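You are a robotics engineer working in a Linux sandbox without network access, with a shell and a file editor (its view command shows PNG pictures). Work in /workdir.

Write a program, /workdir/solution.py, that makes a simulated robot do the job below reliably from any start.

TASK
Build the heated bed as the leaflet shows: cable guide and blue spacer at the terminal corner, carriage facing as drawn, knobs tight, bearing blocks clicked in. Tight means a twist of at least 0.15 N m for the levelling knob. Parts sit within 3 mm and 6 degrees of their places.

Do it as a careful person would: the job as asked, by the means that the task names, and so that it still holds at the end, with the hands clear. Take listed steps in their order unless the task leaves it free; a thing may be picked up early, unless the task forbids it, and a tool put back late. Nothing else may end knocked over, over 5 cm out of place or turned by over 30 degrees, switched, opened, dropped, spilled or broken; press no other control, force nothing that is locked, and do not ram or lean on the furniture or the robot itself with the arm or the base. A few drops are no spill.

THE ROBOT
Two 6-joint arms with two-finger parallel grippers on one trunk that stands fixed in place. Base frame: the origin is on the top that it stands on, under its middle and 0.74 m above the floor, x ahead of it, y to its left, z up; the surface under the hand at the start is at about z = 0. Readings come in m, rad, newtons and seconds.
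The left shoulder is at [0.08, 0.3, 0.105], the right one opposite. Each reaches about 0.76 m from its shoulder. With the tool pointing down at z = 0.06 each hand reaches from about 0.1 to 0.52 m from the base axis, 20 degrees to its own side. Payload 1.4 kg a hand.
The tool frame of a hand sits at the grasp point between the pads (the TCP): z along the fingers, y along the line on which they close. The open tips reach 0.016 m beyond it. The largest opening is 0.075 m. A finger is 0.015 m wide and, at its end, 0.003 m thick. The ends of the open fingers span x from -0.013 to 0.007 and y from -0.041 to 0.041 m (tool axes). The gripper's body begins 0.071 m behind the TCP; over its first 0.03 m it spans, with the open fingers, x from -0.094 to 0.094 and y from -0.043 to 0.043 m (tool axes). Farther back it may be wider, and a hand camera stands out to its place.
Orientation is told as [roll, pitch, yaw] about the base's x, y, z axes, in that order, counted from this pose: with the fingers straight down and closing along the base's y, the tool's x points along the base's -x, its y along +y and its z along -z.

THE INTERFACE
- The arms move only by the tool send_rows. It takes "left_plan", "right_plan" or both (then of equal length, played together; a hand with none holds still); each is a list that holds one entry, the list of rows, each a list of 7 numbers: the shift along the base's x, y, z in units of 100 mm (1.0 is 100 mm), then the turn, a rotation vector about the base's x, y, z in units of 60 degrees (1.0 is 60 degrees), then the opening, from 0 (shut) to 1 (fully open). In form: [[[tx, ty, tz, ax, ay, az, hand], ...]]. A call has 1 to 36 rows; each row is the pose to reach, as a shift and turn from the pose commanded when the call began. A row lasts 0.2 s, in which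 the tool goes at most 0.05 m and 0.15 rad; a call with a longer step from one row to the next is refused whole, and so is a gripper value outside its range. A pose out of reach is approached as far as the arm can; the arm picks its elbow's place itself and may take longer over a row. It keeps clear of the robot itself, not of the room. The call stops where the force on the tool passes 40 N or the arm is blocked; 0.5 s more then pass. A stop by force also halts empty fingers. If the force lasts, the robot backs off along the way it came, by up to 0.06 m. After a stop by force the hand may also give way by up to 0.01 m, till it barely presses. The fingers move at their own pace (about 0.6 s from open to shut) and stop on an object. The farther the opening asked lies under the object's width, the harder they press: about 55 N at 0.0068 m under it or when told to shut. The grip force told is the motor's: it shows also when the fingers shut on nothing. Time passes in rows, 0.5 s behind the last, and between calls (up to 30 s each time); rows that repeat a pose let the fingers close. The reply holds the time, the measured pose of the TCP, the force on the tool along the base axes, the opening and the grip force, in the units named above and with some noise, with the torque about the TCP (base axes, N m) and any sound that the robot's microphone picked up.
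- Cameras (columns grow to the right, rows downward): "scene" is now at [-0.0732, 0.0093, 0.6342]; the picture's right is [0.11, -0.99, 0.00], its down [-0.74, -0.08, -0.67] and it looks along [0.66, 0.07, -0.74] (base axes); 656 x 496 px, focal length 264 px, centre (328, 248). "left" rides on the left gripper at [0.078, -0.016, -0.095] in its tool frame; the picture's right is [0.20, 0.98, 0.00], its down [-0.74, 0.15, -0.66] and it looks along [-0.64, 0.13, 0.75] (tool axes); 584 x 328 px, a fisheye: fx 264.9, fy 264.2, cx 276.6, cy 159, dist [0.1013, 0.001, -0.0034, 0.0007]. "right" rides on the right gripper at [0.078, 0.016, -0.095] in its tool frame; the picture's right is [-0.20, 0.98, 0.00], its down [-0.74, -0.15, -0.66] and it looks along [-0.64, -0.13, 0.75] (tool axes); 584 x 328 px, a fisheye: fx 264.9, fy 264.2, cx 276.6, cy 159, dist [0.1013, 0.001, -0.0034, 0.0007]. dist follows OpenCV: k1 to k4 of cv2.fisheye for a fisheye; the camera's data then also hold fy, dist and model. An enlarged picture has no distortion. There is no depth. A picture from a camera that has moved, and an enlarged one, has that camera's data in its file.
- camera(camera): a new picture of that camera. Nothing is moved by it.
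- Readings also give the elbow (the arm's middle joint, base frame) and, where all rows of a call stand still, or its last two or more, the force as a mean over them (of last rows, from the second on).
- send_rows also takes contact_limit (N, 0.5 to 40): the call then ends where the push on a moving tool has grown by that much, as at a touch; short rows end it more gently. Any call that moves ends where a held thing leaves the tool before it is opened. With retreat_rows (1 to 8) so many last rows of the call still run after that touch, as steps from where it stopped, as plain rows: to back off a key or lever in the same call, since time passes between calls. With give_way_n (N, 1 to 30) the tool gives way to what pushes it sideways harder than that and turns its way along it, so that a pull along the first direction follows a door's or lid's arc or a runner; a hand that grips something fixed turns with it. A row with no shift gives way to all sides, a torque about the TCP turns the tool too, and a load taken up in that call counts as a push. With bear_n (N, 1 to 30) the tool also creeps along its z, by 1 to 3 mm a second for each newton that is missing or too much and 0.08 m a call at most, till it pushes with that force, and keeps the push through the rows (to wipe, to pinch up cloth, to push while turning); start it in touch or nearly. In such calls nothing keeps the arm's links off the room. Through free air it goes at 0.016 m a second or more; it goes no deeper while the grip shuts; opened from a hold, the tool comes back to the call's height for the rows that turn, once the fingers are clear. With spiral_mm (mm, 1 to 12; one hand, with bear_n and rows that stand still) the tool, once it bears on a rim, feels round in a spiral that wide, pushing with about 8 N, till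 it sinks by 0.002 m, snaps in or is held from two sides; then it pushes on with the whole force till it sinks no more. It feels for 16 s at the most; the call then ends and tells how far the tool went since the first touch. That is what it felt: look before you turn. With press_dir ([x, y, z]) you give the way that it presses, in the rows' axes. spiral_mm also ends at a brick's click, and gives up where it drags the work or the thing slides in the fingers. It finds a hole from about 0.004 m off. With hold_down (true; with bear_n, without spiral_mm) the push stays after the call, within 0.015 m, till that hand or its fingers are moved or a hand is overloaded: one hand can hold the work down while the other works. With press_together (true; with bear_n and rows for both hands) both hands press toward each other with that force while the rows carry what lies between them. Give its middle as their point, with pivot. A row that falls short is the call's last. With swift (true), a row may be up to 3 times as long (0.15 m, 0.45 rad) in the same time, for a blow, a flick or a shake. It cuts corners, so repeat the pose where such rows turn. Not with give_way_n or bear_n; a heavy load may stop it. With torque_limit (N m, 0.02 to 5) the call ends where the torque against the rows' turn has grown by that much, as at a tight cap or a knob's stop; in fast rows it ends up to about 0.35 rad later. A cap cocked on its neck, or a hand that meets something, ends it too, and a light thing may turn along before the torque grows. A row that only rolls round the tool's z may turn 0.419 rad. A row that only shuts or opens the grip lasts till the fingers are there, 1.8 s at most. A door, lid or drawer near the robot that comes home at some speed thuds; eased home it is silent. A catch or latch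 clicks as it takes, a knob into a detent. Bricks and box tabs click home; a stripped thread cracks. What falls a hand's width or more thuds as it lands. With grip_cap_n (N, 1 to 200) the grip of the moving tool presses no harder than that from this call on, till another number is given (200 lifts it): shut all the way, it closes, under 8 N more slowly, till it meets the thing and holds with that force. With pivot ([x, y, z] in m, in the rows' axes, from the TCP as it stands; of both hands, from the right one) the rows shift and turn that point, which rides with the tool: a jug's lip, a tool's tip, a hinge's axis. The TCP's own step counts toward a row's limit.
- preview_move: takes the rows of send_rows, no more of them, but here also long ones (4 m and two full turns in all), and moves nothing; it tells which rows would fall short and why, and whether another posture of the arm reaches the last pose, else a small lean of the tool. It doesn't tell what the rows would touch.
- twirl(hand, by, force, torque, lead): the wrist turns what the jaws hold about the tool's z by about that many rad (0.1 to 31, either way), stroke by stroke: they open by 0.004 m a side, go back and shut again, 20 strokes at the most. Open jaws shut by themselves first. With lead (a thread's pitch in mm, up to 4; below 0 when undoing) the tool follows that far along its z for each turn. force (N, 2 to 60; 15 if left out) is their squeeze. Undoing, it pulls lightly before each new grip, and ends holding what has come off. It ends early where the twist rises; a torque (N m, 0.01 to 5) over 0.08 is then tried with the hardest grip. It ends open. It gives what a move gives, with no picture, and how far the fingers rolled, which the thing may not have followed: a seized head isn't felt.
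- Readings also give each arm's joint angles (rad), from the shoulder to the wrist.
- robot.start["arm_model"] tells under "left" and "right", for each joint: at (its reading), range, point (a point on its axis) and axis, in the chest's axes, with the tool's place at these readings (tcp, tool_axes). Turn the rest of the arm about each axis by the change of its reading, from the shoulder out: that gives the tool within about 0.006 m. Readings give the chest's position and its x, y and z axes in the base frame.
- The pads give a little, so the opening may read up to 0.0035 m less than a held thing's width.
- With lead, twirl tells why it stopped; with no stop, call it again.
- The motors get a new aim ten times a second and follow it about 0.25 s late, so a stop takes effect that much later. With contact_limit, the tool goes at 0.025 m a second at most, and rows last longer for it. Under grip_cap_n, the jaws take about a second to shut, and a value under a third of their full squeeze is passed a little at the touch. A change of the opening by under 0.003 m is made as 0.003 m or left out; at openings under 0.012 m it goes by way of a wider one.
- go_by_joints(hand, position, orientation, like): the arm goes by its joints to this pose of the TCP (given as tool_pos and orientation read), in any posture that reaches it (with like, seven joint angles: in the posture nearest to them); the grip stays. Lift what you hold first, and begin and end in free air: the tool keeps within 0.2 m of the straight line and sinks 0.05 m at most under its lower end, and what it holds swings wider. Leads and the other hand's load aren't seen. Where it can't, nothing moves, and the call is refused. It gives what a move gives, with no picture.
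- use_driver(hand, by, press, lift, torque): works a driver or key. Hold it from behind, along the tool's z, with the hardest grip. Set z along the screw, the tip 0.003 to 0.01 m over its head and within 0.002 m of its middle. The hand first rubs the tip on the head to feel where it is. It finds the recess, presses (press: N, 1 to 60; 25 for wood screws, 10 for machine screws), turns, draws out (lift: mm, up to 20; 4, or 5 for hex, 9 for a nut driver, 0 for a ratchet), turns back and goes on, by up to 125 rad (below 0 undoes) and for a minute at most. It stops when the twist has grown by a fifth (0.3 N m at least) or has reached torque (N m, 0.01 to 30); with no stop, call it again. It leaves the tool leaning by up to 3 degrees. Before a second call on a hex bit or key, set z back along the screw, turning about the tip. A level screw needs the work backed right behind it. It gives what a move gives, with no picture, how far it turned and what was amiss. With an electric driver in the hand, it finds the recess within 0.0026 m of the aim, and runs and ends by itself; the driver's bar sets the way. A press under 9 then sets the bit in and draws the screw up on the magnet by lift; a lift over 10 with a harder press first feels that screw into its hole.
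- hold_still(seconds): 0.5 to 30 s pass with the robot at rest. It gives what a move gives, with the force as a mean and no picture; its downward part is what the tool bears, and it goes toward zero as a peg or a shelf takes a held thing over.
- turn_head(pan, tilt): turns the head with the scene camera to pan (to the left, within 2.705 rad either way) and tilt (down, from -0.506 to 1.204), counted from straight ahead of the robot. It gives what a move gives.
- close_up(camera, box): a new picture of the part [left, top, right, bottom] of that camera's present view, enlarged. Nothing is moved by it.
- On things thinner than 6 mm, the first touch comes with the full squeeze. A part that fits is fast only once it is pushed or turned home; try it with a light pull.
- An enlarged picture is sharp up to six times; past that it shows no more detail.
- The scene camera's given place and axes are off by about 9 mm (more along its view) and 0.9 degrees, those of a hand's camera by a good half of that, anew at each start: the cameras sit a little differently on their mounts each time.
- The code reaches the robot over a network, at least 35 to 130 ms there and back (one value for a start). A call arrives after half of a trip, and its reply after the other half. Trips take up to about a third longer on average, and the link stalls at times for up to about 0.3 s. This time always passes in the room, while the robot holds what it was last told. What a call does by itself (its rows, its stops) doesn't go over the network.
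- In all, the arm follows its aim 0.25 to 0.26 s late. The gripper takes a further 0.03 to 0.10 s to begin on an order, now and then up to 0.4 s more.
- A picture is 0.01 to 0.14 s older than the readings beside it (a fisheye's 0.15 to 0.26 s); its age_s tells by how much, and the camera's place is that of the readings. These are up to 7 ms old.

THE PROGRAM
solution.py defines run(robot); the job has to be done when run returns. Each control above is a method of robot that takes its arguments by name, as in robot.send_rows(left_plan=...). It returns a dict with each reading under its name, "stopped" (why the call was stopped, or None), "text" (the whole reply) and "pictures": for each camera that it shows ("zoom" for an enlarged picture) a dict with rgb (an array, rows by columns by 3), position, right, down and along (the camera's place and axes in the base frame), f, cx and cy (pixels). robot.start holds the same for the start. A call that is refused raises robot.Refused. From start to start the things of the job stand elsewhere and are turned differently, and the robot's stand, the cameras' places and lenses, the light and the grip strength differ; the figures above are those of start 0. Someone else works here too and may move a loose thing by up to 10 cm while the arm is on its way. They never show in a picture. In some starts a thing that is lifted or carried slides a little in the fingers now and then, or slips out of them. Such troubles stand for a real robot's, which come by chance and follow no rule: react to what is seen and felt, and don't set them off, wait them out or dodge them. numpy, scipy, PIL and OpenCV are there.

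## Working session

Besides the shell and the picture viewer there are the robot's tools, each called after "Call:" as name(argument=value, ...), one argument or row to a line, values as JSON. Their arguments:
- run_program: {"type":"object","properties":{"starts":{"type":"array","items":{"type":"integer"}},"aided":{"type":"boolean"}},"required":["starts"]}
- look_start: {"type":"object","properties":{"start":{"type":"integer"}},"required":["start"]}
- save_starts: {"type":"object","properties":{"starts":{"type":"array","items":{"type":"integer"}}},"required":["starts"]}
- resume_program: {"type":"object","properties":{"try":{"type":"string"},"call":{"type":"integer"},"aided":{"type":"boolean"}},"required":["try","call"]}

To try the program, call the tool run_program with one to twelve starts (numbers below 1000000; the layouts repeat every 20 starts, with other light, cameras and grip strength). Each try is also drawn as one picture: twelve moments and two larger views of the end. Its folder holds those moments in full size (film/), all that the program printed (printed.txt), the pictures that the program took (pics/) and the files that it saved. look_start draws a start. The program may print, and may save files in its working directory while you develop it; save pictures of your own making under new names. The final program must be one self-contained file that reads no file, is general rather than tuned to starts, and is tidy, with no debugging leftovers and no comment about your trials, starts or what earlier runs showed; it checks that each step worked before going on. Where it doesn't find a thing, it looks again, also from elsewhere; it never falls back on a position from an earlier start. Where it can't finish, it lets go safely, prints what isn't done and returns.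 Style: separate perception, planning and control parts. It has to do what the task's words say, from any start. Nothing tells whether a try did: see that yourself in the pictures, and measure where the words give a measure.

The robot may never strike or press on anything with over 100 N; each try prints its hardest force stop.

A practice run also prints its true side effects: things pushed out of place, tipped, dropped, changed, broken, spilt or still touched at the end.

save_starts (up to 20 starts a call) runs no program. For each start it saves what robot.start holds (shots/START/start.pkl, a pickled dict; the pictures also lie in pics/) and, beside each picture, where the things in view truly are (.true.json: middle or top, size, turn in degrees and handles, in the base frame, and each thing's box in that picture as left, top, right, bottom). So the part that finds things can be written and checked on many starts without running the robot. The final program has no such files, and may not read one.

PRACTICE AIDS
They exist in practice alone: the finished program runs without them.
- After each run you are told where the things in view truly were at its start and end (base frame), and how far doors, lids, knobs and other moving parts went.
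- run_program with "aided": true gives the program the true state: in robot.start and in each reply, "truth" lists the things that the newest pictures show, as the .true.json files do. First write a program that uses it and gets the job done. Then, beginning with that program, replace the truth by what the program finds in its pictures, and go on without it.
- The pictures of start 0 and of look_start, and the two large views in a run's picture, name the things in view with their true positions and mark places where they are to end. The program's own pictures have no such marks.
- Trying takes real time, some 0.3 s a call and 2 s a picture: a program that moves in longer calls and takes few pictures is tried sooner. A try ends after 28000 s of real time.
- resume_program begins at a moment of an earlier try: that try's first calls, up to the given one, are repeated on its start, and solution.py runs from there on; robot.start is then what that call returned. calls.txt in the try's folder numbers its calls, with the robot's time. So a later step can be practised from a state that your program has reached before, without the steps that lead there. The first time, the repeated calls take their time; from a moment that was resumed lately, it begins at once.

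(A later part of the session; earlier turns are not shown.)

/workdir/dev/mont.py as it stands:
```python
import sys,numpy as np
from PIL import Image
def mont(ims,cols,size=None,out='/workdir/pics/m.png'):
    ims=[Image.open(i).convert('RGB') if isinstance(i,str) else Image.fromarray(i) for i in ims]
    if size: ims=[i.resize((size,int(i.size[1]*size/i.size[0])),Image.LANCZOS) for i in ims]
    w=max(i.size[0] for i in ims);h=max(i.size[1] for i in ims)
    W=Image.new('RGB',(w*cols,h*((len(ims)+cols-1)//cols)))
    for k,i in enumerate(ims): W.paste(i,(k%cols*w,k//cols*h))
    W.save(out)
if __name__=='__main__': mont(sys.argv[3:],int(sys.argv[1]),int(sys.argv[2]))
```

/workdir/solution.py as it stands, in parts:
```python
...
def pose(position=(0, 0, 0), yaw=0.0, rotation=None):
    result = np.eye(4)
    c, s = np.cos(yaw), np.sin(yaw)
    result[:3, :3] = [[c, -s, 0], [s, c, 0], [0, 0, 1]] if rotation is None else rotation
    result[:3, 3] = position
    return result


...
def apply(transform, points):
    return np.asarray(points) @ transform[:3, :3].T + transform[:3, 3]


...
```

Call:
run_program(
  starts=[608,611,612,613,615,616,617,618,647,659,654,645],
  aided=false,
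)

```text
start 608: the program ran to its end; ended at 1257 s after 1110 calls; force stops 0; side effects: none; picture: runs/068_start608/film.png
truly, at the start (base frame, m): heated bed middle [0.301, 0.032, 0.017], turned -101.0 degrees; cable guide middle [0.054, -0.106, 0.009], turned 101.0 degrees; short spacer middle [0.074, -0.433, 0.007], turned -4.0 degrees; tall spacer middle [0.138, -0.188, 0.009], turned -53.0 degrees; tall spacer middle [0.295, -0.125, 0.009], turned -28.0 degrees; tall spacer middle [0.283, -0.199, 0.009], turned -19.0 degrees; bed carriage middle [0.247, 0.317, 0.014], turned 25.0 degrees; levelling knob middle [0.329, -0.463, 0.007], turned 11.0 degrees; levelling knob middle [0.402, -0.177, 0.007], turned -22.0 degrees; levelling knob middle [0.214, -0.161, 0.007], turned 108.0 degrees; levelling knob middle [0.451, -0.344, 0.007], turned -72.0 degrees; bearing block middle [0.524, -0.184, 0.013], turned 41.0 degrees; bearing block middle [0.516, -0.291, 0.013], turned 172.0 degrees; bearing block middle [0.288, -0.323, 0.013], turned -67.0 degrees; leaflet middle [0.59, 0.094, 0.133], turned -80.0 degrees
truly, at the end (base frame, m): heated bed middle [0.295, 0.033, 0.017], turned -101.0 degrees; bed carriage middle [0.294, 0.034, 0.036], turned -101.0 degrees; levelling knob middle [0.362, -0.067, 0.032], turned 94.0 degrees; levelling knob middle [0.394, 0.1, 0.032], turned -28.0 degrees; levelling knob middle [0.227, 0.133, 0.032], turned 101.0 degrees; levelling knob middle [0.195, -0.034, 0.032], turned -56.0 degrees; bearing block middle [0.287, -0.002, 0.039], turned 79.0 degrees; bearing block middle [0.278, 0.074, 0.039], turned -101.0 degrees; bearing block middle [0.325, 0.064, 0.039], turned 79.0 degrees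; filament guide middle [0.235, -0.902, 0.045], turned -90.0 degrees
trouble: the blue spacer is not seen where it was
trouble: the knob is not seen where it was
the heated bed is built

start 611: the program ran to its end; ended at 1326 s after 1094 calls; force stops 0; side effects: none; picture: runs/068_start611/film.png
truly, at the start (base frame, m): heated bed middle [0.325, -0.08, 0.017], turned -89.0 degrees; cable guide middle [0.179, -0.198, 0.009], turned -160.0 degrees; short spacer middle [0.209, -0.418, 0.007], turned 0.0 degrees; tall spacer middle [0.33, -0.355, 0.009], turned -164.0 degrees; tall spacer middle [0.244, -0.233, 0.009], turned -164.0 degrees; tall spacer middle [0.181, -0.289, 0.009], turned 20.0 degrees; bed carriage middle [0.31, 0.223, 0.014], turned 30.0 degrees; levelling knob middle [0.479, -0.215, 0.007], turned -96.0 degrees; levelling knob middle [0.42, -0.253, 0.007], turned -93.0 degrees; levelling knob middle [0.345, -0.412, 0.007], turned -25.0 degrees; bearing block middle [0.451, -0.312, 0.013], turned -160.0 degrees; bearing block middle [0.457, -0.395, 0.013], turned -96.0 degrees; bearing block middle [0.634, -0.323, 0.013], turned 151.0 degrees; leaflet middle [0.619, -0.06, 0.133], turned -90.0 degrees
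truly, at the end (base frame, m): heated bed middle [0.325, -0.073, 0.017], turned -91.0 degrees; bed carriage middle [0.325, -0.073, 0.036], turned -92.0 degrees; levelling knob middle [0.238, -0.156, 0.032], turned -131.0 degrees; levelling knob middle [0.412, 0.01, 0.032], turned -110.0 degrees; levelling knob middle [0.242, 0.014, 0.032], turned -40.0 degrees; levelling knob middle [0.408, -0.16, 0.032], turned -71.0 degrees; bearing block middle [0.302, -0.036, 0.039], turned -92.0 degrees; bearing block middle [0.35, -0.038, 0.039], turned -91.0 degrees; bearing block middle [0.324, -0.109, 0.039], turned 89.0 degrees
trouble: the cable guide is turned askew
trouble: the orange spacer is not seen where it was
the heated bed is built

start 612: the program ran to its end; ended at 1649 s after 1547 calls; force stops 0; side effects: none; picture: runs/068_start612/film.png
truly, at the start (base frame, m): heated bed middle [0.393, 0.185, 0.017], turned 23.0 degrees; cable guide middle [0.206, -0.037, 0.009], turned -127.0 degrees; short spacer middle [0.144, -0.197, 0.007], turned 107.0 degrees; tall spacer middle [0.12, -0.069, 0.009], turned 120.0 degrees; tall spacer middle [0.266, -0.009, 0.009], turned 60.0 degrees; tall spacer middle [0.438, -0.161, 0.009], turned -102.0 degrees; bed carriage middle [0.256, 0.502, 0.014], turned 165.0 degrees; levelling knob middle [0.333, -0.189, 0.007], turned -90.0 degrees; levelling knob middle [0.422, -0.039, 0.007], turned 69.0 degrees; levelling knob middle [0.33, -0.078, 0.007], turned -116.0 degrees; levelling knob middle [0.414, -0.232, 0.007], turned -171.0 degrees; bearing block middle [0.509, -0.05, 0.013], turned 85.0 degrees; bearing block middle [0.52, -0.095, 0.013], turned -76.0 degrees; bearing block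 middle [0.515, -0.148, 0.013], turned -67.0 degrees; leaflet middle [0.654, 0.093, 0.133], turned -91.0 degrees
truly, at the end (base frame, m): heated bed middle [0.39, 0.182, 0.017], turned 24.0 degrees; cable guide middle [0.274, 0.234, 0.012], turned 23.0 degrees; bed carriage middle [0.39, 0.182, 0.036], turned 24.0 degrees; levelling knob middle [0.501, 0.139, 0.032], turned -112.0 degrees; levelling knob middle [0.278, 0.226, 0.032], turned 27.0 degrees; levelling knob middle [0.433, 0.294, 0.032], turned -47.0 degrees; levelling knob middle [0.346, 0.07, 0.032], turned -176.0 degrees; bearing block middle [0.367, 0.146, 0.039], turned -157.0 degrees; bearing block middle [0.347, 0.19, 0.039], turned 24.0 degrees; bearing block middle [0.423, 0.197, 0.039], turned 24.0 degrees; spool roller middle [0.285, -0.804, 0.02], turned 0.0 degrees; roller rest middle [0.285, -0.81, 0.011], turned -90.0 degrees; spool roller middle [0.285, -0.859, 0.02], turned 0.0 degrees; sample spool middle [0.44, -0.81, 0.075], turned -90.0 degrees
trouble: the blue spacer is not seen where it was
the heated bed is built

start 613: the program ran to its end; ended at 1707 s after 1581 calls; force stops 0; side effects: none; picture: runs/068_start613/film.png
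truly, at the start (base frame, m): heated bed middle [0.327, 0.045, 0.017], turned -89.0 degrees; cable guide middle [0.274, -0.178, 0.009], turned -3.0 degrees; short spacer middle [0.31, -0.35, 0.007], turned -15.0 degrees; tall spacer middle [0.326, -0.213, 0.009], turned 119.0 degrees; tall spacer middle [0.379, -0.164, 0.009], turned -54.0 degrees; tall spacer middle [0.453, -0.183, 0.009], turned -149.0 degrees; bed carriage middle [0.403, 0.35, 0.014], turned -165.0 degrees; levelling knob middle [0.197, -0.14, 0.007], turned -1.0 degrees; levelling knob middle [0.44, -0.128, 0.007], turned 146.0 degrees; levelling knob middle [0.349, -0.274, 0.007], turned -107.0 degrees; levelling knob middle [0.404, -0.341, 0.007], turned -126.0 degrees; bearing block middle [0.514, -0.091, 0.013], turned -127.0 degrees; bearing block middle [0.535, -0.217, 0.013], turned 21.0 degrees; bearing block middle [0.589, -0.321, 0.013], turned 165.0 degrees; leaflet middle [0.658, 0.031, 0.133], turned -90.0 degrees
truly, at the end (base frame, m): heated bed middle [0.326, 0.044, 0.017], turned -90.0 degrees; bed carriage middle [0.326, 0.045, 0.036], turned -90.0 degrees; levelling knob middle [0.411, 0.13, 0.032], turned 37.0 degrees; levelling knob middle [0.241, 0.129, 0.032], turned -124.0 degrees; levelling knob middle [0.411, -0.04, 0.032], turned 176.0 degrees; levelling knob middle [0.241, -0.041, 0.032], turned -93.0 degrees; bearing block middle [0.35, 0.081, 0.039], turned -90.0 degrees; bearing block middle [0.302, 0.081, 0.039], turned 90.0 degrees; bearing block middle [0.326, 0.009, 0.039], turned -89.0 degrees; filament guide middle [0.285, -0.852, 0.045], turned -90.0 degrees; spool roller middle [0.285, -0.904, 0.02], turned 0.0 degrees
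trouble: a pose is out of the arm's reach
the heated bed is built

start 615: the program ran to its end; ended at 1376 s after 1252 calls; force stops 0; side effects: none; picture: runs/068_start615/film.png
truly, at the start (base frame, m): heated bed middle [0.403, 0.115, 0.017], turned 80.0 degrees; cable guide middle [0.236, -0.09, 0.009], turned 0.0 degrees; short spacer middle [0.382, -0.298, 0.007], turned 146.0 degrees; tall spacer middle [0.156, -0.202, 0.009], turned 39.0 degrees; tall spacer middle [0.348, -0.152, 0.009], turned 172.0 degrees; tall spacer middle [0.373, -0.074, 0.009], turned -81.0 degrees; bed carriage middle [0.359, 0.406, 0.014], turned 165.0 degrees; levelling knob middle [0.449, -0.362, 0.007], turned -74.0 degrees; levelling knob middle [0.494, -0.113, 0.007], turned -92.0 degrees; levelling knob middle [0.383, -0.22, 0.007], turned 57.0 degrees; levelling knob middle [0.44, -0.293, 0.007], turned -83.0 degrees; bearing block middle [0.437, -0.088, 0.013], turned 14.0 degrees; bearing block middle [0.471, -0.2, 0.013], turned -48.0 degrees; bearing block middle [0.559, -0.3, 0.013], turned 123.0 degrees; leaflet middle [0.67, 0.064, 0.133], turned -90.0 degrees
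truly, at the end (base frame, m): heated bed middle [0.399, 0.119, 0.017], turned 79.0 degrees; cable guide middle [0.29, 0.053, 0.012], turned 79.0 degrees; bed carriage middle [0.399, 0.118, 0.036], turned 79.0 degrees; levelling knob middle [0.466, 0.019, 0.032], turned -23.0 degrees; levelling knob middle [0.331, 0.218, 0.032], turned -82.0 degrees; levelling knob middle [0.498, 0.186, 0.032], turned 147.0 degrees; levelling knob middle [0.299, 0.051, 0.032], turned -130.0 degrees; bearing block middle [0.405, 0.153, 0.039], turned 79.0 degrees; bearing block middle [0.369, 0.087, 0.039], turned 79.0 degrees; bearing block middle [0.416, 0.078, 0.039], turned -102.0 degrees; spool roller middle [0.285, -0.904, 0.02], turned 0.0 degrees
the heated bed is built

start 616: the program ran to its end; ended at 1363 s after 1247 calls; force stops 0; side effects: none; picture: runs/068_start616/film.png
truly, at the start (base frame, m): heated bed middle [0.339, 0.087, 0.017], turned -169.0 degrees; cable guide middle [0.188, -0.143, 0.009], turned 84.0 degrees; short spacer middle [0.366, -0.364, 0.007], turned -125.0 degrees; tall spacer middle [0.204, -0.236, 0.009], turned 149.0 degrees; tall spacer middle [0.226, -0.089, 0.009], turned -113.0 degrees; tall spacer middle [0.384, -0.275, 0.009], turned -10.0 degrees; bed carriage middle [0.268, 0.349, 0.014], turned 85.0 degrees; levelling knob middle [0.278, -0.323, 0.007], turned -94.0 degrees; levelling knob middle [0.368, -0.083, 0.007], turned -6.0 degrees; levelling knob middle [0.357, -0.179, 0.007], turned -8.0 degrees; levelling knob middle [0.259, -0.249, 0.007], turned 133.0 degrees; bearing block middle [0.446, -0.132, 0.013], turned 167.0 degrees; bearing block middle [0.485, -0.212, 0.013], turned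 122.0 degrees; bearing block middle [0.5, -0.299, 0.013], turned -22.0 degrees; leaflet middle [0.583, 0.052, 0.133], turned -89.0 degrees
truly, at the end (base frame, m): heated bed middle [0.337, 0.09, 0.017], turned -171.0 degrees; cable guide middle [0.436, 0.012, 0.012], turned -170.0 degrees; tall spacer middle [0.267, -0.009, 0.013], turned -162.0 degrees; bed carriage middle [0.337, 0.09, 0.036], turned -171.0 degrees; levelling knob middle [0.434, 0.019, 0.032], turned -156.0 degrees; levelling knob middle [0.407, 0.187, 0.032], turned 26.0 degrees; levelling knob middle [0.239, 0.16, 0.032], turned 48.0 degrees; levelling knob middle [0.266, -0.008, 0.032], turned 142.0 degrees; bearing block middle [0.369, 0.119, 0.039], turned -171.0 degrees; bearing block middle [0.302, 0.084, 0.039], turned -171.0 degrees; bearing block middle [0.376, 0.072, 0.039], turned 10.0 degrees; filament guide middle [0.235, -0.852, 0.045], turned -90.0 degrees; spool roller middle [0.235, -0.904, 0.02], turned 0.0 degrees; roller rest middle [0.235, -0.91, 0.011], turned -90.0 degrees
the heated bed is built

start 617: the program ran to its end; ended at 1325 s after 1120 calls; force stops 0; side effects: none; picture: runs/068_start617/film.png
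truly, at the start (base frame, m): heated bed middle [0.309, 0.154, 0.017], turned -95.0 degrees; cable guide middle [0.255, -0.124, 0.009], turned 159.0 degrees; short spacer middle [0.183, -0.145, 0.007], turned -90.0 degrees; tall spacer middle [0.172, -0.085, 0.009], turned 147.0 degrees; tall spacer middle [0.204, -0.046, 0.009], turned 64.0 degrees; tall spacer middle [0.33, -0.166, 0.009], turned -29.0 degrees; bed carriage middle [0.289, 0.467, 0.014], turned 53.0 degrees; levelling knob middle [0.318, -0.238, 0.007], turned 154.0 degrees; levelling knob middle [0.368, -0.019, 0.007], turned -79.0 degrees; levelling knob middle [0.429, -0.131, 0.007], turned -89.0 degrees; levelling knob middle [0.391, -0.194, 0.007], turned -109.0 degrees; bearing block middle [0.474, 0.005, 0.013], turned -169.0 degrees; bearing block middle [0.461, -0.06, 0.013], turned -15.0 degrees; bearing block middle [0.562, -0.209, 0.013], turned 164.0 degrees; leaflet middle [0.607, 0.171, 0.133], turned -88.0 degrees
truly, at the end (base frame, m): heated bed middle [0.306, 0.155, 0.017], turned -94.0 degrees; tall spacer middle [0.386, 0.064, 0.013], turned -3.0 degrees; bed carriage middle [0.306, 0.155, 0.036], turned -94.0 degrees; levelling knob middle [0.385, 0.065, 0.032], turned -169.0 degrees; levelling knob middle [0.227, 0.245, 0.032], turned -135.0 degrees; levelling knob middle [0.396, 0.234, 0.032], turned 5.0 degrees; levelling knob middle [0.215, 0.076, 0.032], turned -142.0 degrees; bearing block middle [0.285, 0.193, 0.039], turned -94.0 degrees; bearing block middle [0.333, 0.189, 0.039], turned -94.0 degrees; bearing block middle [0.304, 0.119, 0.039], turned -93.0 degrees; filament guide middle [0.235, -0.752, 0.045], turned -90.0 degrees; spool roller middle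 [0.235, -0.804, 0.02], turned 0.0 degrees; roller rest middle [0.235, -0.81, 0.011], turned -90.0 degrees; spool roller middle [0.235, -0.859, 0.02], turned 0.0 degrees; sample spool middle [0.39, -0.81, 0.075], turned -90.0 degrees; spool chock middle [0.39, -0.81, 0.013], turned -90.0 degrees
the heated bed is built

start 618: the program ran to its end; ended at 1612 s after 1352 calls; force stops 0; side effects: none; picture: runs/068_start618/film.png
truly, at the start (base frame, m): heated bed middle [0.408, 0.068, 0.017], turned 86.0 degrees; cable guide middle [0.212, -0.018, 0.009], turned 59.0 degrees; short spacer middle [0.351, -0.204, 0.007], turned 22.0 degrees; tall spacer middle [0.139, -0.115, 0.009], turned -129.0 degrees; tall spacer middle [0.442, -0.104, 0.009], turned 165.0 degrees; tall spacer middle [0.206, -0.14, 0.009], turned -89.0 degrees; bed carriage middle [0.299, 0.389, 0.014], turned 121.0 degrees; levelling knob middle [0.354, -0.315, 0.007], turned -64.0 degrees; levelling knob middle [0.429, -0.182, 0.007], turned -87.0 degrees; levelling knob middle [0.433, -0.245, 0.007], turned 0.0 degrees; levelling knob middle [0.564, -0.301, 0.007], turned 91.0 degrees; bearing block middle [0.522, -0.108, 0.013], turned -6.0 degrees; bearing block middle [0.518, -0.217, 0.013], turned -105.0 degrees; bearing block middle [0.619, -0.229, 0.013], turned -179.0 degrees; leaflet middle [0.667, 0.032, 0.133], turned -90.0 degrees
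truly, at the end (base frame, m): heated bed middle [0.415, 0.074, 0.017], turned 84.0 degrees; cable guide middle [0.313, 0.0, 0.012], turned 84.0 degrees; tall spacer middle [0.49, -0.02, 0.013], turned 131.0 degrees; bed carriage middle [0.415, 0.075, 0.036], turned 84.0 degrees; levelling knob middle [0.321, -0.001, 0.032], turned -80.0 degrees; levelling knob middle [0.34, 0.168, 0.032], turned -69.0 degrees; levelling knob middle [0.508, 0.15, 0.032], turned 74.0 degrees; levelling knob middle [0.49, -0.019, 0.032], turned 131.0 degrees; bearing block middle [0.387, 0.042, 0.039], turned 85.0 degrees; bearing block middle [0.419, 0.111, 0.039], turned 83.0 degrees; bearing block middle [0.435, 0.036, 0.039], turned -97.0 degrees; spool roller middle [0.285, -0.904, 0.02], turned 0.0 degrees
trouble: the orange spacer is not seen where it was
the heated bed is built

start 647: the program ran to its end; ended at 1442 s after 1350 calls; force stops 0; side effects: none; picture: runs/068_start647/film.png
truly, at the start (base frame, m): heated bed middle [0.296, 0.052, 0.017], turned -88.0 degrees; cable guide middle [0.276, -0.111, 0.009], turned 55.0 degrees; tall spacer middle [0.247, -0.196, 0.009], turned -38.0 degrees; tall spacer middle [0.29, -0.176, 0.009], turned -109.0 degrees; tall spacer middle [0.166, -0.202, 0.009], turned -53.0 degrees; bed carriage middle [0.416, 0.381, 0.014], turned 128.0 degrees; levelling knob middle [0.235, -0.402, 0.007], turned 72.0 degrees; levelling knob middle [0.472, -0.077, 0.007], turned 36.0 degrees; levelling knob middle [0.45, -0.235, 0.007], turned 43.0 degrees; levelling knob middle [0.364, -0.279, 0.007], turned -25.0 degrees; bearing block middle [0.473, -0.158, 0.013], turned -30.0 degrees; bearing block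 middle [0.456, -0.301, 0.013], turned 76.0 degrees; bearing block middle [0.608, -0.283, 0.013], turned -4.0 degrees; leaflet middle [0.628, 0.014, 0.133], turned -88.0 degrees
truly, at the end (base frame, m): heated bed middle [0.295, 0.057, 0.017], turned -90.0 degrees; bed carriage middle [0.295, 0.057, 0.036], turned -91.0 degrees; levelling knob middle [0.21, -0.028, 0.032], turned 117.0 degrees; levelling knob middle [0.381, 0.141, 0.032], turned 49.0 degrees; levelling knob middle [0.38, -0.029, 0.032], turned -11.0 degrees; levelling knob middle [0.211, 0.142, 0.032], turned 80.0 degrees; bearing block middle [0.272, 0.093, 0.039], turned 89.0 degrees; bearing block middle [0.32, 0.093, 0.039], turned 89.0 degrees; bearing block middle [0.295, 0.021, 0.039], turned 90.0 degrees; filament guide middle [0.285, -0.852, 0.045], turned -90.0 degrees; spool roller middle [0.285, -0.904, 0.02], turned 0.0 degrees; roller rest middle [0.285, -0.91, 0.011], turned -90.0 degrees
trouble: the knob is not seen where it was
the heated bed is built

start 659: the program ran to its end; ended at 1414 s after 1242 calls; force stops 0; side effects: none; picture: runs/068_start659/film.png
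truly, at the start (base frame, m): heated bed middle [0.289, 0.024, 0.017], turned -7.0 degrees; cable guide middle [0.072, -0.052, 0.009], turned -114.0 degrees; short spacer middle [0.193, -0.424, 0.007], turned -162.0 degrees; tall spacer middle [0.167, -0.21, 0.009], turned 164.0 degrees; tall spacer middle [0.355, -0.146, 0.009], turned -88.0 degrees; tall spacer middle [0.209, -0.131, 0.009], turned -129.0 degrees; bed carriage middle [0.349, 0.334, 0.014], turned 40.0 degrees; levelling knob middle [0.23, -0.303, 0.007], turned 176.0 degrees; levelling knob middle [0.379, -0.204, 0.007], turned -90.0 degrees; levelling knob middle [0.274, -0.157, 0.007], turned -90.0 degrees; levelling knob middle [0.473, -0.338, 0.007], turned -77.0 degrees; bearing block middle [0.468, -0.147, 0.013], turned -56.0 degrees; bearing block middle [0.447, -0.271, 0.013], turned -120.0 degrees; bearing block middle [0.53, -0.297, 0.013], turned -26.0 degrees; leaflet middle [0.608, -0.031, 0.133], turned -88.0 degrees
truly, at the end (base frame, m): heated bed middle [0.282, 0.025, 0.017], turned -11.0 degrees; bed carriage middle [0.283, 0.025, 0.036], turned -11.0 degrees; levelling knob middle [0.183, -0.043, 0.032], turned -146.0 degrees; levelling knob middle [0.382, 0.092, 0.032], turned -82.0 degrees; levelling knob middle [0.215, 0.124, 0.032], turned -69.0 degrees; levelling knob middle [0.35, -0.075, 0.032], turned -18.0 degrees; bearing block middle [0.318, 0.018, 0.039], turned -10.0 degrees; bearing block middle [0.252, 0.056, 0.039], turned -11.0 degrees; bearing block middle [0.243, 0.009, 0.039], turned -11.0 degrees; filament guide middle [0.235, -0.902, 0.045], turned -90.0 degrees
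the heated bed is built

start 654: the program ran to its end; ended at 1432 s after 1187 calls; force stops 0; side effects: none; picture: runs/068_start654/film.png
truly, at the start (base frame, m): heated bed middle [0.333, 0.039, 0.017], turned -16.0 degrees; cable guide middle [0.312, -0.164, 0.009], turned 113.0 degrees; short spacer middle [0.131, -0.265, 0.007], turned -172.0 degrees; tall spacer middle [0.113, -0.088, 0.009], turned -93.0 degrees; tall spacer middle [0.415, -0.15, 0.009], turned -59.0 degrees; tall spacer middle [0.219, -0.284, 0.009], turned 22.0 degrees; bed carriage middle [0.269, 0.34, 0.014], turned 23.0 degrees; levelling knob middle [0.31, -0.349, 0.007], turned -16.0 degrees; levelling knob middle [0.513, -0.049, 0.007], turned -3.0 degrees; levelling knob middle [0.375, -0.262, 0.007], turned -95.0 degrees; levelling knob middle [0.462, -0.422, 0.007], turned 98.0 degrees; bearing block middle [0.617, -0.171, 0.013], turned -42.0 degrees; bearing block middle [0.574, -0.275, 0.013], turned 155.0 degrees; bearing block middle [0.525, -0.352, 0.013], turned -30.0 degrees; leaflet middle [0.648, 0.094, 0.133], turned -90.0 degrees
truly, at the end (base frame, m): heated bed middle [0.328, 0.037, 0.017], turned -18.0 degrees; bed carriage middle [0.329, 0.037, 0.036], turned -18.0 degrees; levelling knob middle [0.221, -0.018, 0.032], turned 1.0 degrees; levelling knob middle [0.274, 0.144, 0.032], turned 25.0 degrees; levelling knob middle [0.435, 0.092, 0.032], turned -87.0 degrees; levelling knob middle [0.383, -0.07, 0.032], turned -177.0 degrees; bearing block middle [0.287, 0.025, 0.039], turned -18.0 degrees; bearing block middle [0.363, 0.026, 0.039], turned 162.0 degrees; bearing block middle [0.302, 0.071, 0.039], turned -18.0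 degrees; filament guide middle [0.285, -0.852, 0.045], turned -90.0 degrees; spool roller middle [0.285, -0.904, 0.02], turned 0.0 degrees; roller rest middle [0.285, -0.91, 0.011], turned -90.0 degrees
trouble: the knob is not seen where it was
the heated bed is built

start 645: the program ran to its end; ended at 1192 s after 1039 calls; force stops 0; side effects: none; picture: runs/068_start645/film.png
truly, at the start (base frame, m): heated bed middle [0.315, 0.146, 0.017], turned -17.0 degrees; cable guide middle [0.24, -0.089, 0.009], turned -10.0 degrees; short spacer middle [0.17, -0.185, 0.007], turned -30.0 degrees; tall spacer middle [0.224, -0.017, 0.009], turned -47.0 degrees; tall spacer middle [0.353, -0.018, 0.009], turned 55.0 degrees; tall spacer middle [0.335, -0.12, 0.009], turned 3.0 degrees; bed carriage middle [0.227, 0.484, 0.014], turned -99.0 degrees; levelling knob middle [0.366, -0.255, 0.007], turned 138.0 degrees; levelling knob middle [0.45, -0.056, 0.007], turned 132.0 degrees; levelling knob middle [0.418, -0.125, 0.007], turned -91.0 degrees; levelling knob middle [0.297, -0.178, 0.007], turned -117.0 degrees; bearing block middle [0.537, -0.07, 0.013], turned 84.0 degrees; bearing block middle [0.529, -0.188, 0.013], turned -159.0 degrees; bearing block middle [0.512, -0.135, 0.013], turned 137.0 degrees; leaflet middle [0.63, 0.197, 0.133], turned -81.0 degrees
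truly, at the end (base frame, m): heated bed middle [0.303, 0.15, 0.017], turned -17.0 degrees; tall spacer middle [0.41, 0.208, 0.013], turned 91.0 degrees; bed carriage middle [0.304, 0.151, 0.036], turned -17.0 degrees; levelling knob middle [0.36, 0.044, 0.032], turned -177.0 degrees; levelling knob middle [0.247, 0.256, 0.032], turned 55.0 degrees; levelling knob middle [0.197, 0.093, 0.032], turned -117.0 degrees; levelling knob middle [0.409, 0.207, 0.032], turned -88.0 degrees; bearing block middle [0.338, 0.141, 0.039], turned 163.0 degrees; bearing block middle [0.262, 0.138, 0.039], turned -17.0 degrees; bearing block middle [0.276, 0.184, 0.039], turned 163.0 degrees; roller rest middle [0.285, -0.81, 0.011], turned -90.0 degrees; spool roller middle [0.285, -0.859, 0.02], turned 0.0 degrees; sample spool middle [0.44, -0.81, 0.075], turned -90.0 degrees
trouble: the knob is not seen where it was
the heated bed is built
```

```bash
cd /workdir && cmp solution.py final_068.py && cmp solution.py runs/068_start645/solution.py && echo same; ls runs/068_start611/film | tr '\n' ' '; grep -nE "^(STUDS|POCKETS) " solution.py
cat > /tmp/t52.py <<'EOF'
import numpy as np, importlib.util
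spec=importlib.util.spec_from_file_location('s','/workdir/solution.py'); S=importlib.util.module_from_spec(spec); spec.loader.exec_module(S)
# true end states of run 068 (mm, degrees): bed, carriage, knobs, blocks
E={608:((295,33,-101),(294,34,-101),[(362,-67),(394,100),(227,133),(195,-34)],[(287,-2,79),(278,74,-101),(325,64,79)]),
611:((325,-73,-91),(325,-73,-92),[(238,-156),(412,10),(242,14),(408,-160)],[(302,-36,-92),(350,-38,-91),(324,-109,89)]),
612:((390,182,24),(390,182,24),[(501,139),(278,226),(433,294),(346,70)],[(367,146,-157),(347,190,24),(423,197,24)]),
613:((326,44,-90),(326,45,-90),[(411,130),(241,129),(411,-40),(241,-41)],[(350,81,-90),(302,81,90),(326,9,-89)]),
615:((399,119,79),(399,118,79),[(466,19),(331,218),(498,186),(299,51)],[(405,153,79),(369,87,79),(416,78,-102)]),
616:((337,90,-171),(337,90,-171),[(434,19),(407,187),(239,160),(266,-8)],[(369,119,-171),(302,84,-171),(376,72,10)]),
617:((306,155,-94),(306,155,-94),[(385,65),(227,245),(396,234),(215,76)],[(285,193,-94),(333,189,-94),(304,119,-93)]),
618:((415,74,84),(415,75,84),[(321,-1),(340,168),(508,150),(490,-19)],[(387,42,85),(419,111,83),(435,36,-97)]),
647:((295,57,-90),(295,57,-91),[(210,-28),(381,141),(380,-29),(211,142)],[(272,93,89),(320,93,89),(295,21,90)]),
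659:((282,25,-11),(283,25,-11),[(183,-43),(382,92),(215,124),(350,-75)],[(318,18,-10),(252,56,-11),(243,9,-11)]),
654:((328,37,-18),(329,37,-18),[(221,-18),(274,144),(435,92),(383,-70)],[(287,25,-18),(363,26,162),(302,71,-18)]),
645:((303,150,-17),(304,151,-17),[(360,44),(247,256),(197,93),(409,207)],[(338,141,163),(262,138,-17),(276,184,163)])}
for s,(b,c,ks,bs) in E.items():
    T=S.pose(np.r_[b[:2],0]*S.MM,b[2]*S.DEG)
    off=lambda ps,seats:max(np.linalg.norm(S.apply(T,seats)[:,:2]/S.MM-p[:2],axis=1).min() for p in map(np.array,ps))
    print(s,'carriage %.1f mm %d deg'%(np.hypot(c[0]-b[0],c[1]-b[1]),c[2]-b[2]),'knobs %.1f'%off(ks,S.STUDS),'blocks %.1f mm %d deg'%(off(bs,S.POCKETS),max(abs((k[2]-b[2]+90)%180-90) for k in bs)))
EOF
python3 /tmp/t52.py
python3 - <<'EOF'
from PIL import Image
import glob,sys,numpy as np
sys.path.insert(0,'/workdir/dev')
from mont import mont
ims=[]
for d in sorted(glob.glob('/workdir/runs/068_*')):
    im=Image.open(sorted(glob.glob(d+'/film/*'))[-1]).convert('RGB'); ims.append(np.array(im))
print(ims[0].shape); mont(ims,4,480)
EOF
```

```text
same
00_0s.png 01_54s.png 02_91s.png 03_145s.png 04_221s.png 05_313s.png 06_483s.png 07_631s.png 08_781s.png 09_963s.png 10_1127s.png 11_1326s.png 332:STUDS = np.array([(-1, 1, 0), (1, 1, 0), (1, -1, 0), (-1, -1, 0)]) * STUD_PITCH
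333:POCKETS = np.array([(-36, 24, 3), (-36, -24, 3), (36, 0, 3)]) * MM
608 carriage 1.4 mm 0 deg knobs 0.9 blocks 1.2 mm 0 deg
611 carriage 0.0 mm -1 deg knobs 0.7 blocks 0.7 mm 1 deg
612 carriage 0.0 mm 0 deg knobs 1.2 blocks 0.8 mm 1 deg
613 carriage 1.0 mm 0 deg knobs 1.0 blocks 1.0 mm 1 deg
615 carriage 1.0 mm 0 deg knobs 1.0 blocks 1.6 mm 1 deg
616 carriage 0.0 mm 0 deg knobs 1.0 blocks 0.7 mm 1 deg
617 carriage 0.0 mm 0 deg knobs 0.7 blocks 0.6 mm 1 deg
618 carriage 1.0 mm 0 deg knobs 0.9 blocks 1.3 mm 1 deg
647 carriage 0.0 mm -1 deg knobs 1.4 blocks 1.0 mm 1 deg
659 carriage 1.0 mm 0 deg knobs 1.0 blocks 1.1 mm 1 deg
654 carriage 1.0 mm 0 deg knobs 0.6 blocks 0.8 mm 0 deg
645 carriage 1.4 mm 0 deg knobs 0.6 blocks 1.6 mm 0 deg
(400, 640, 3)
```

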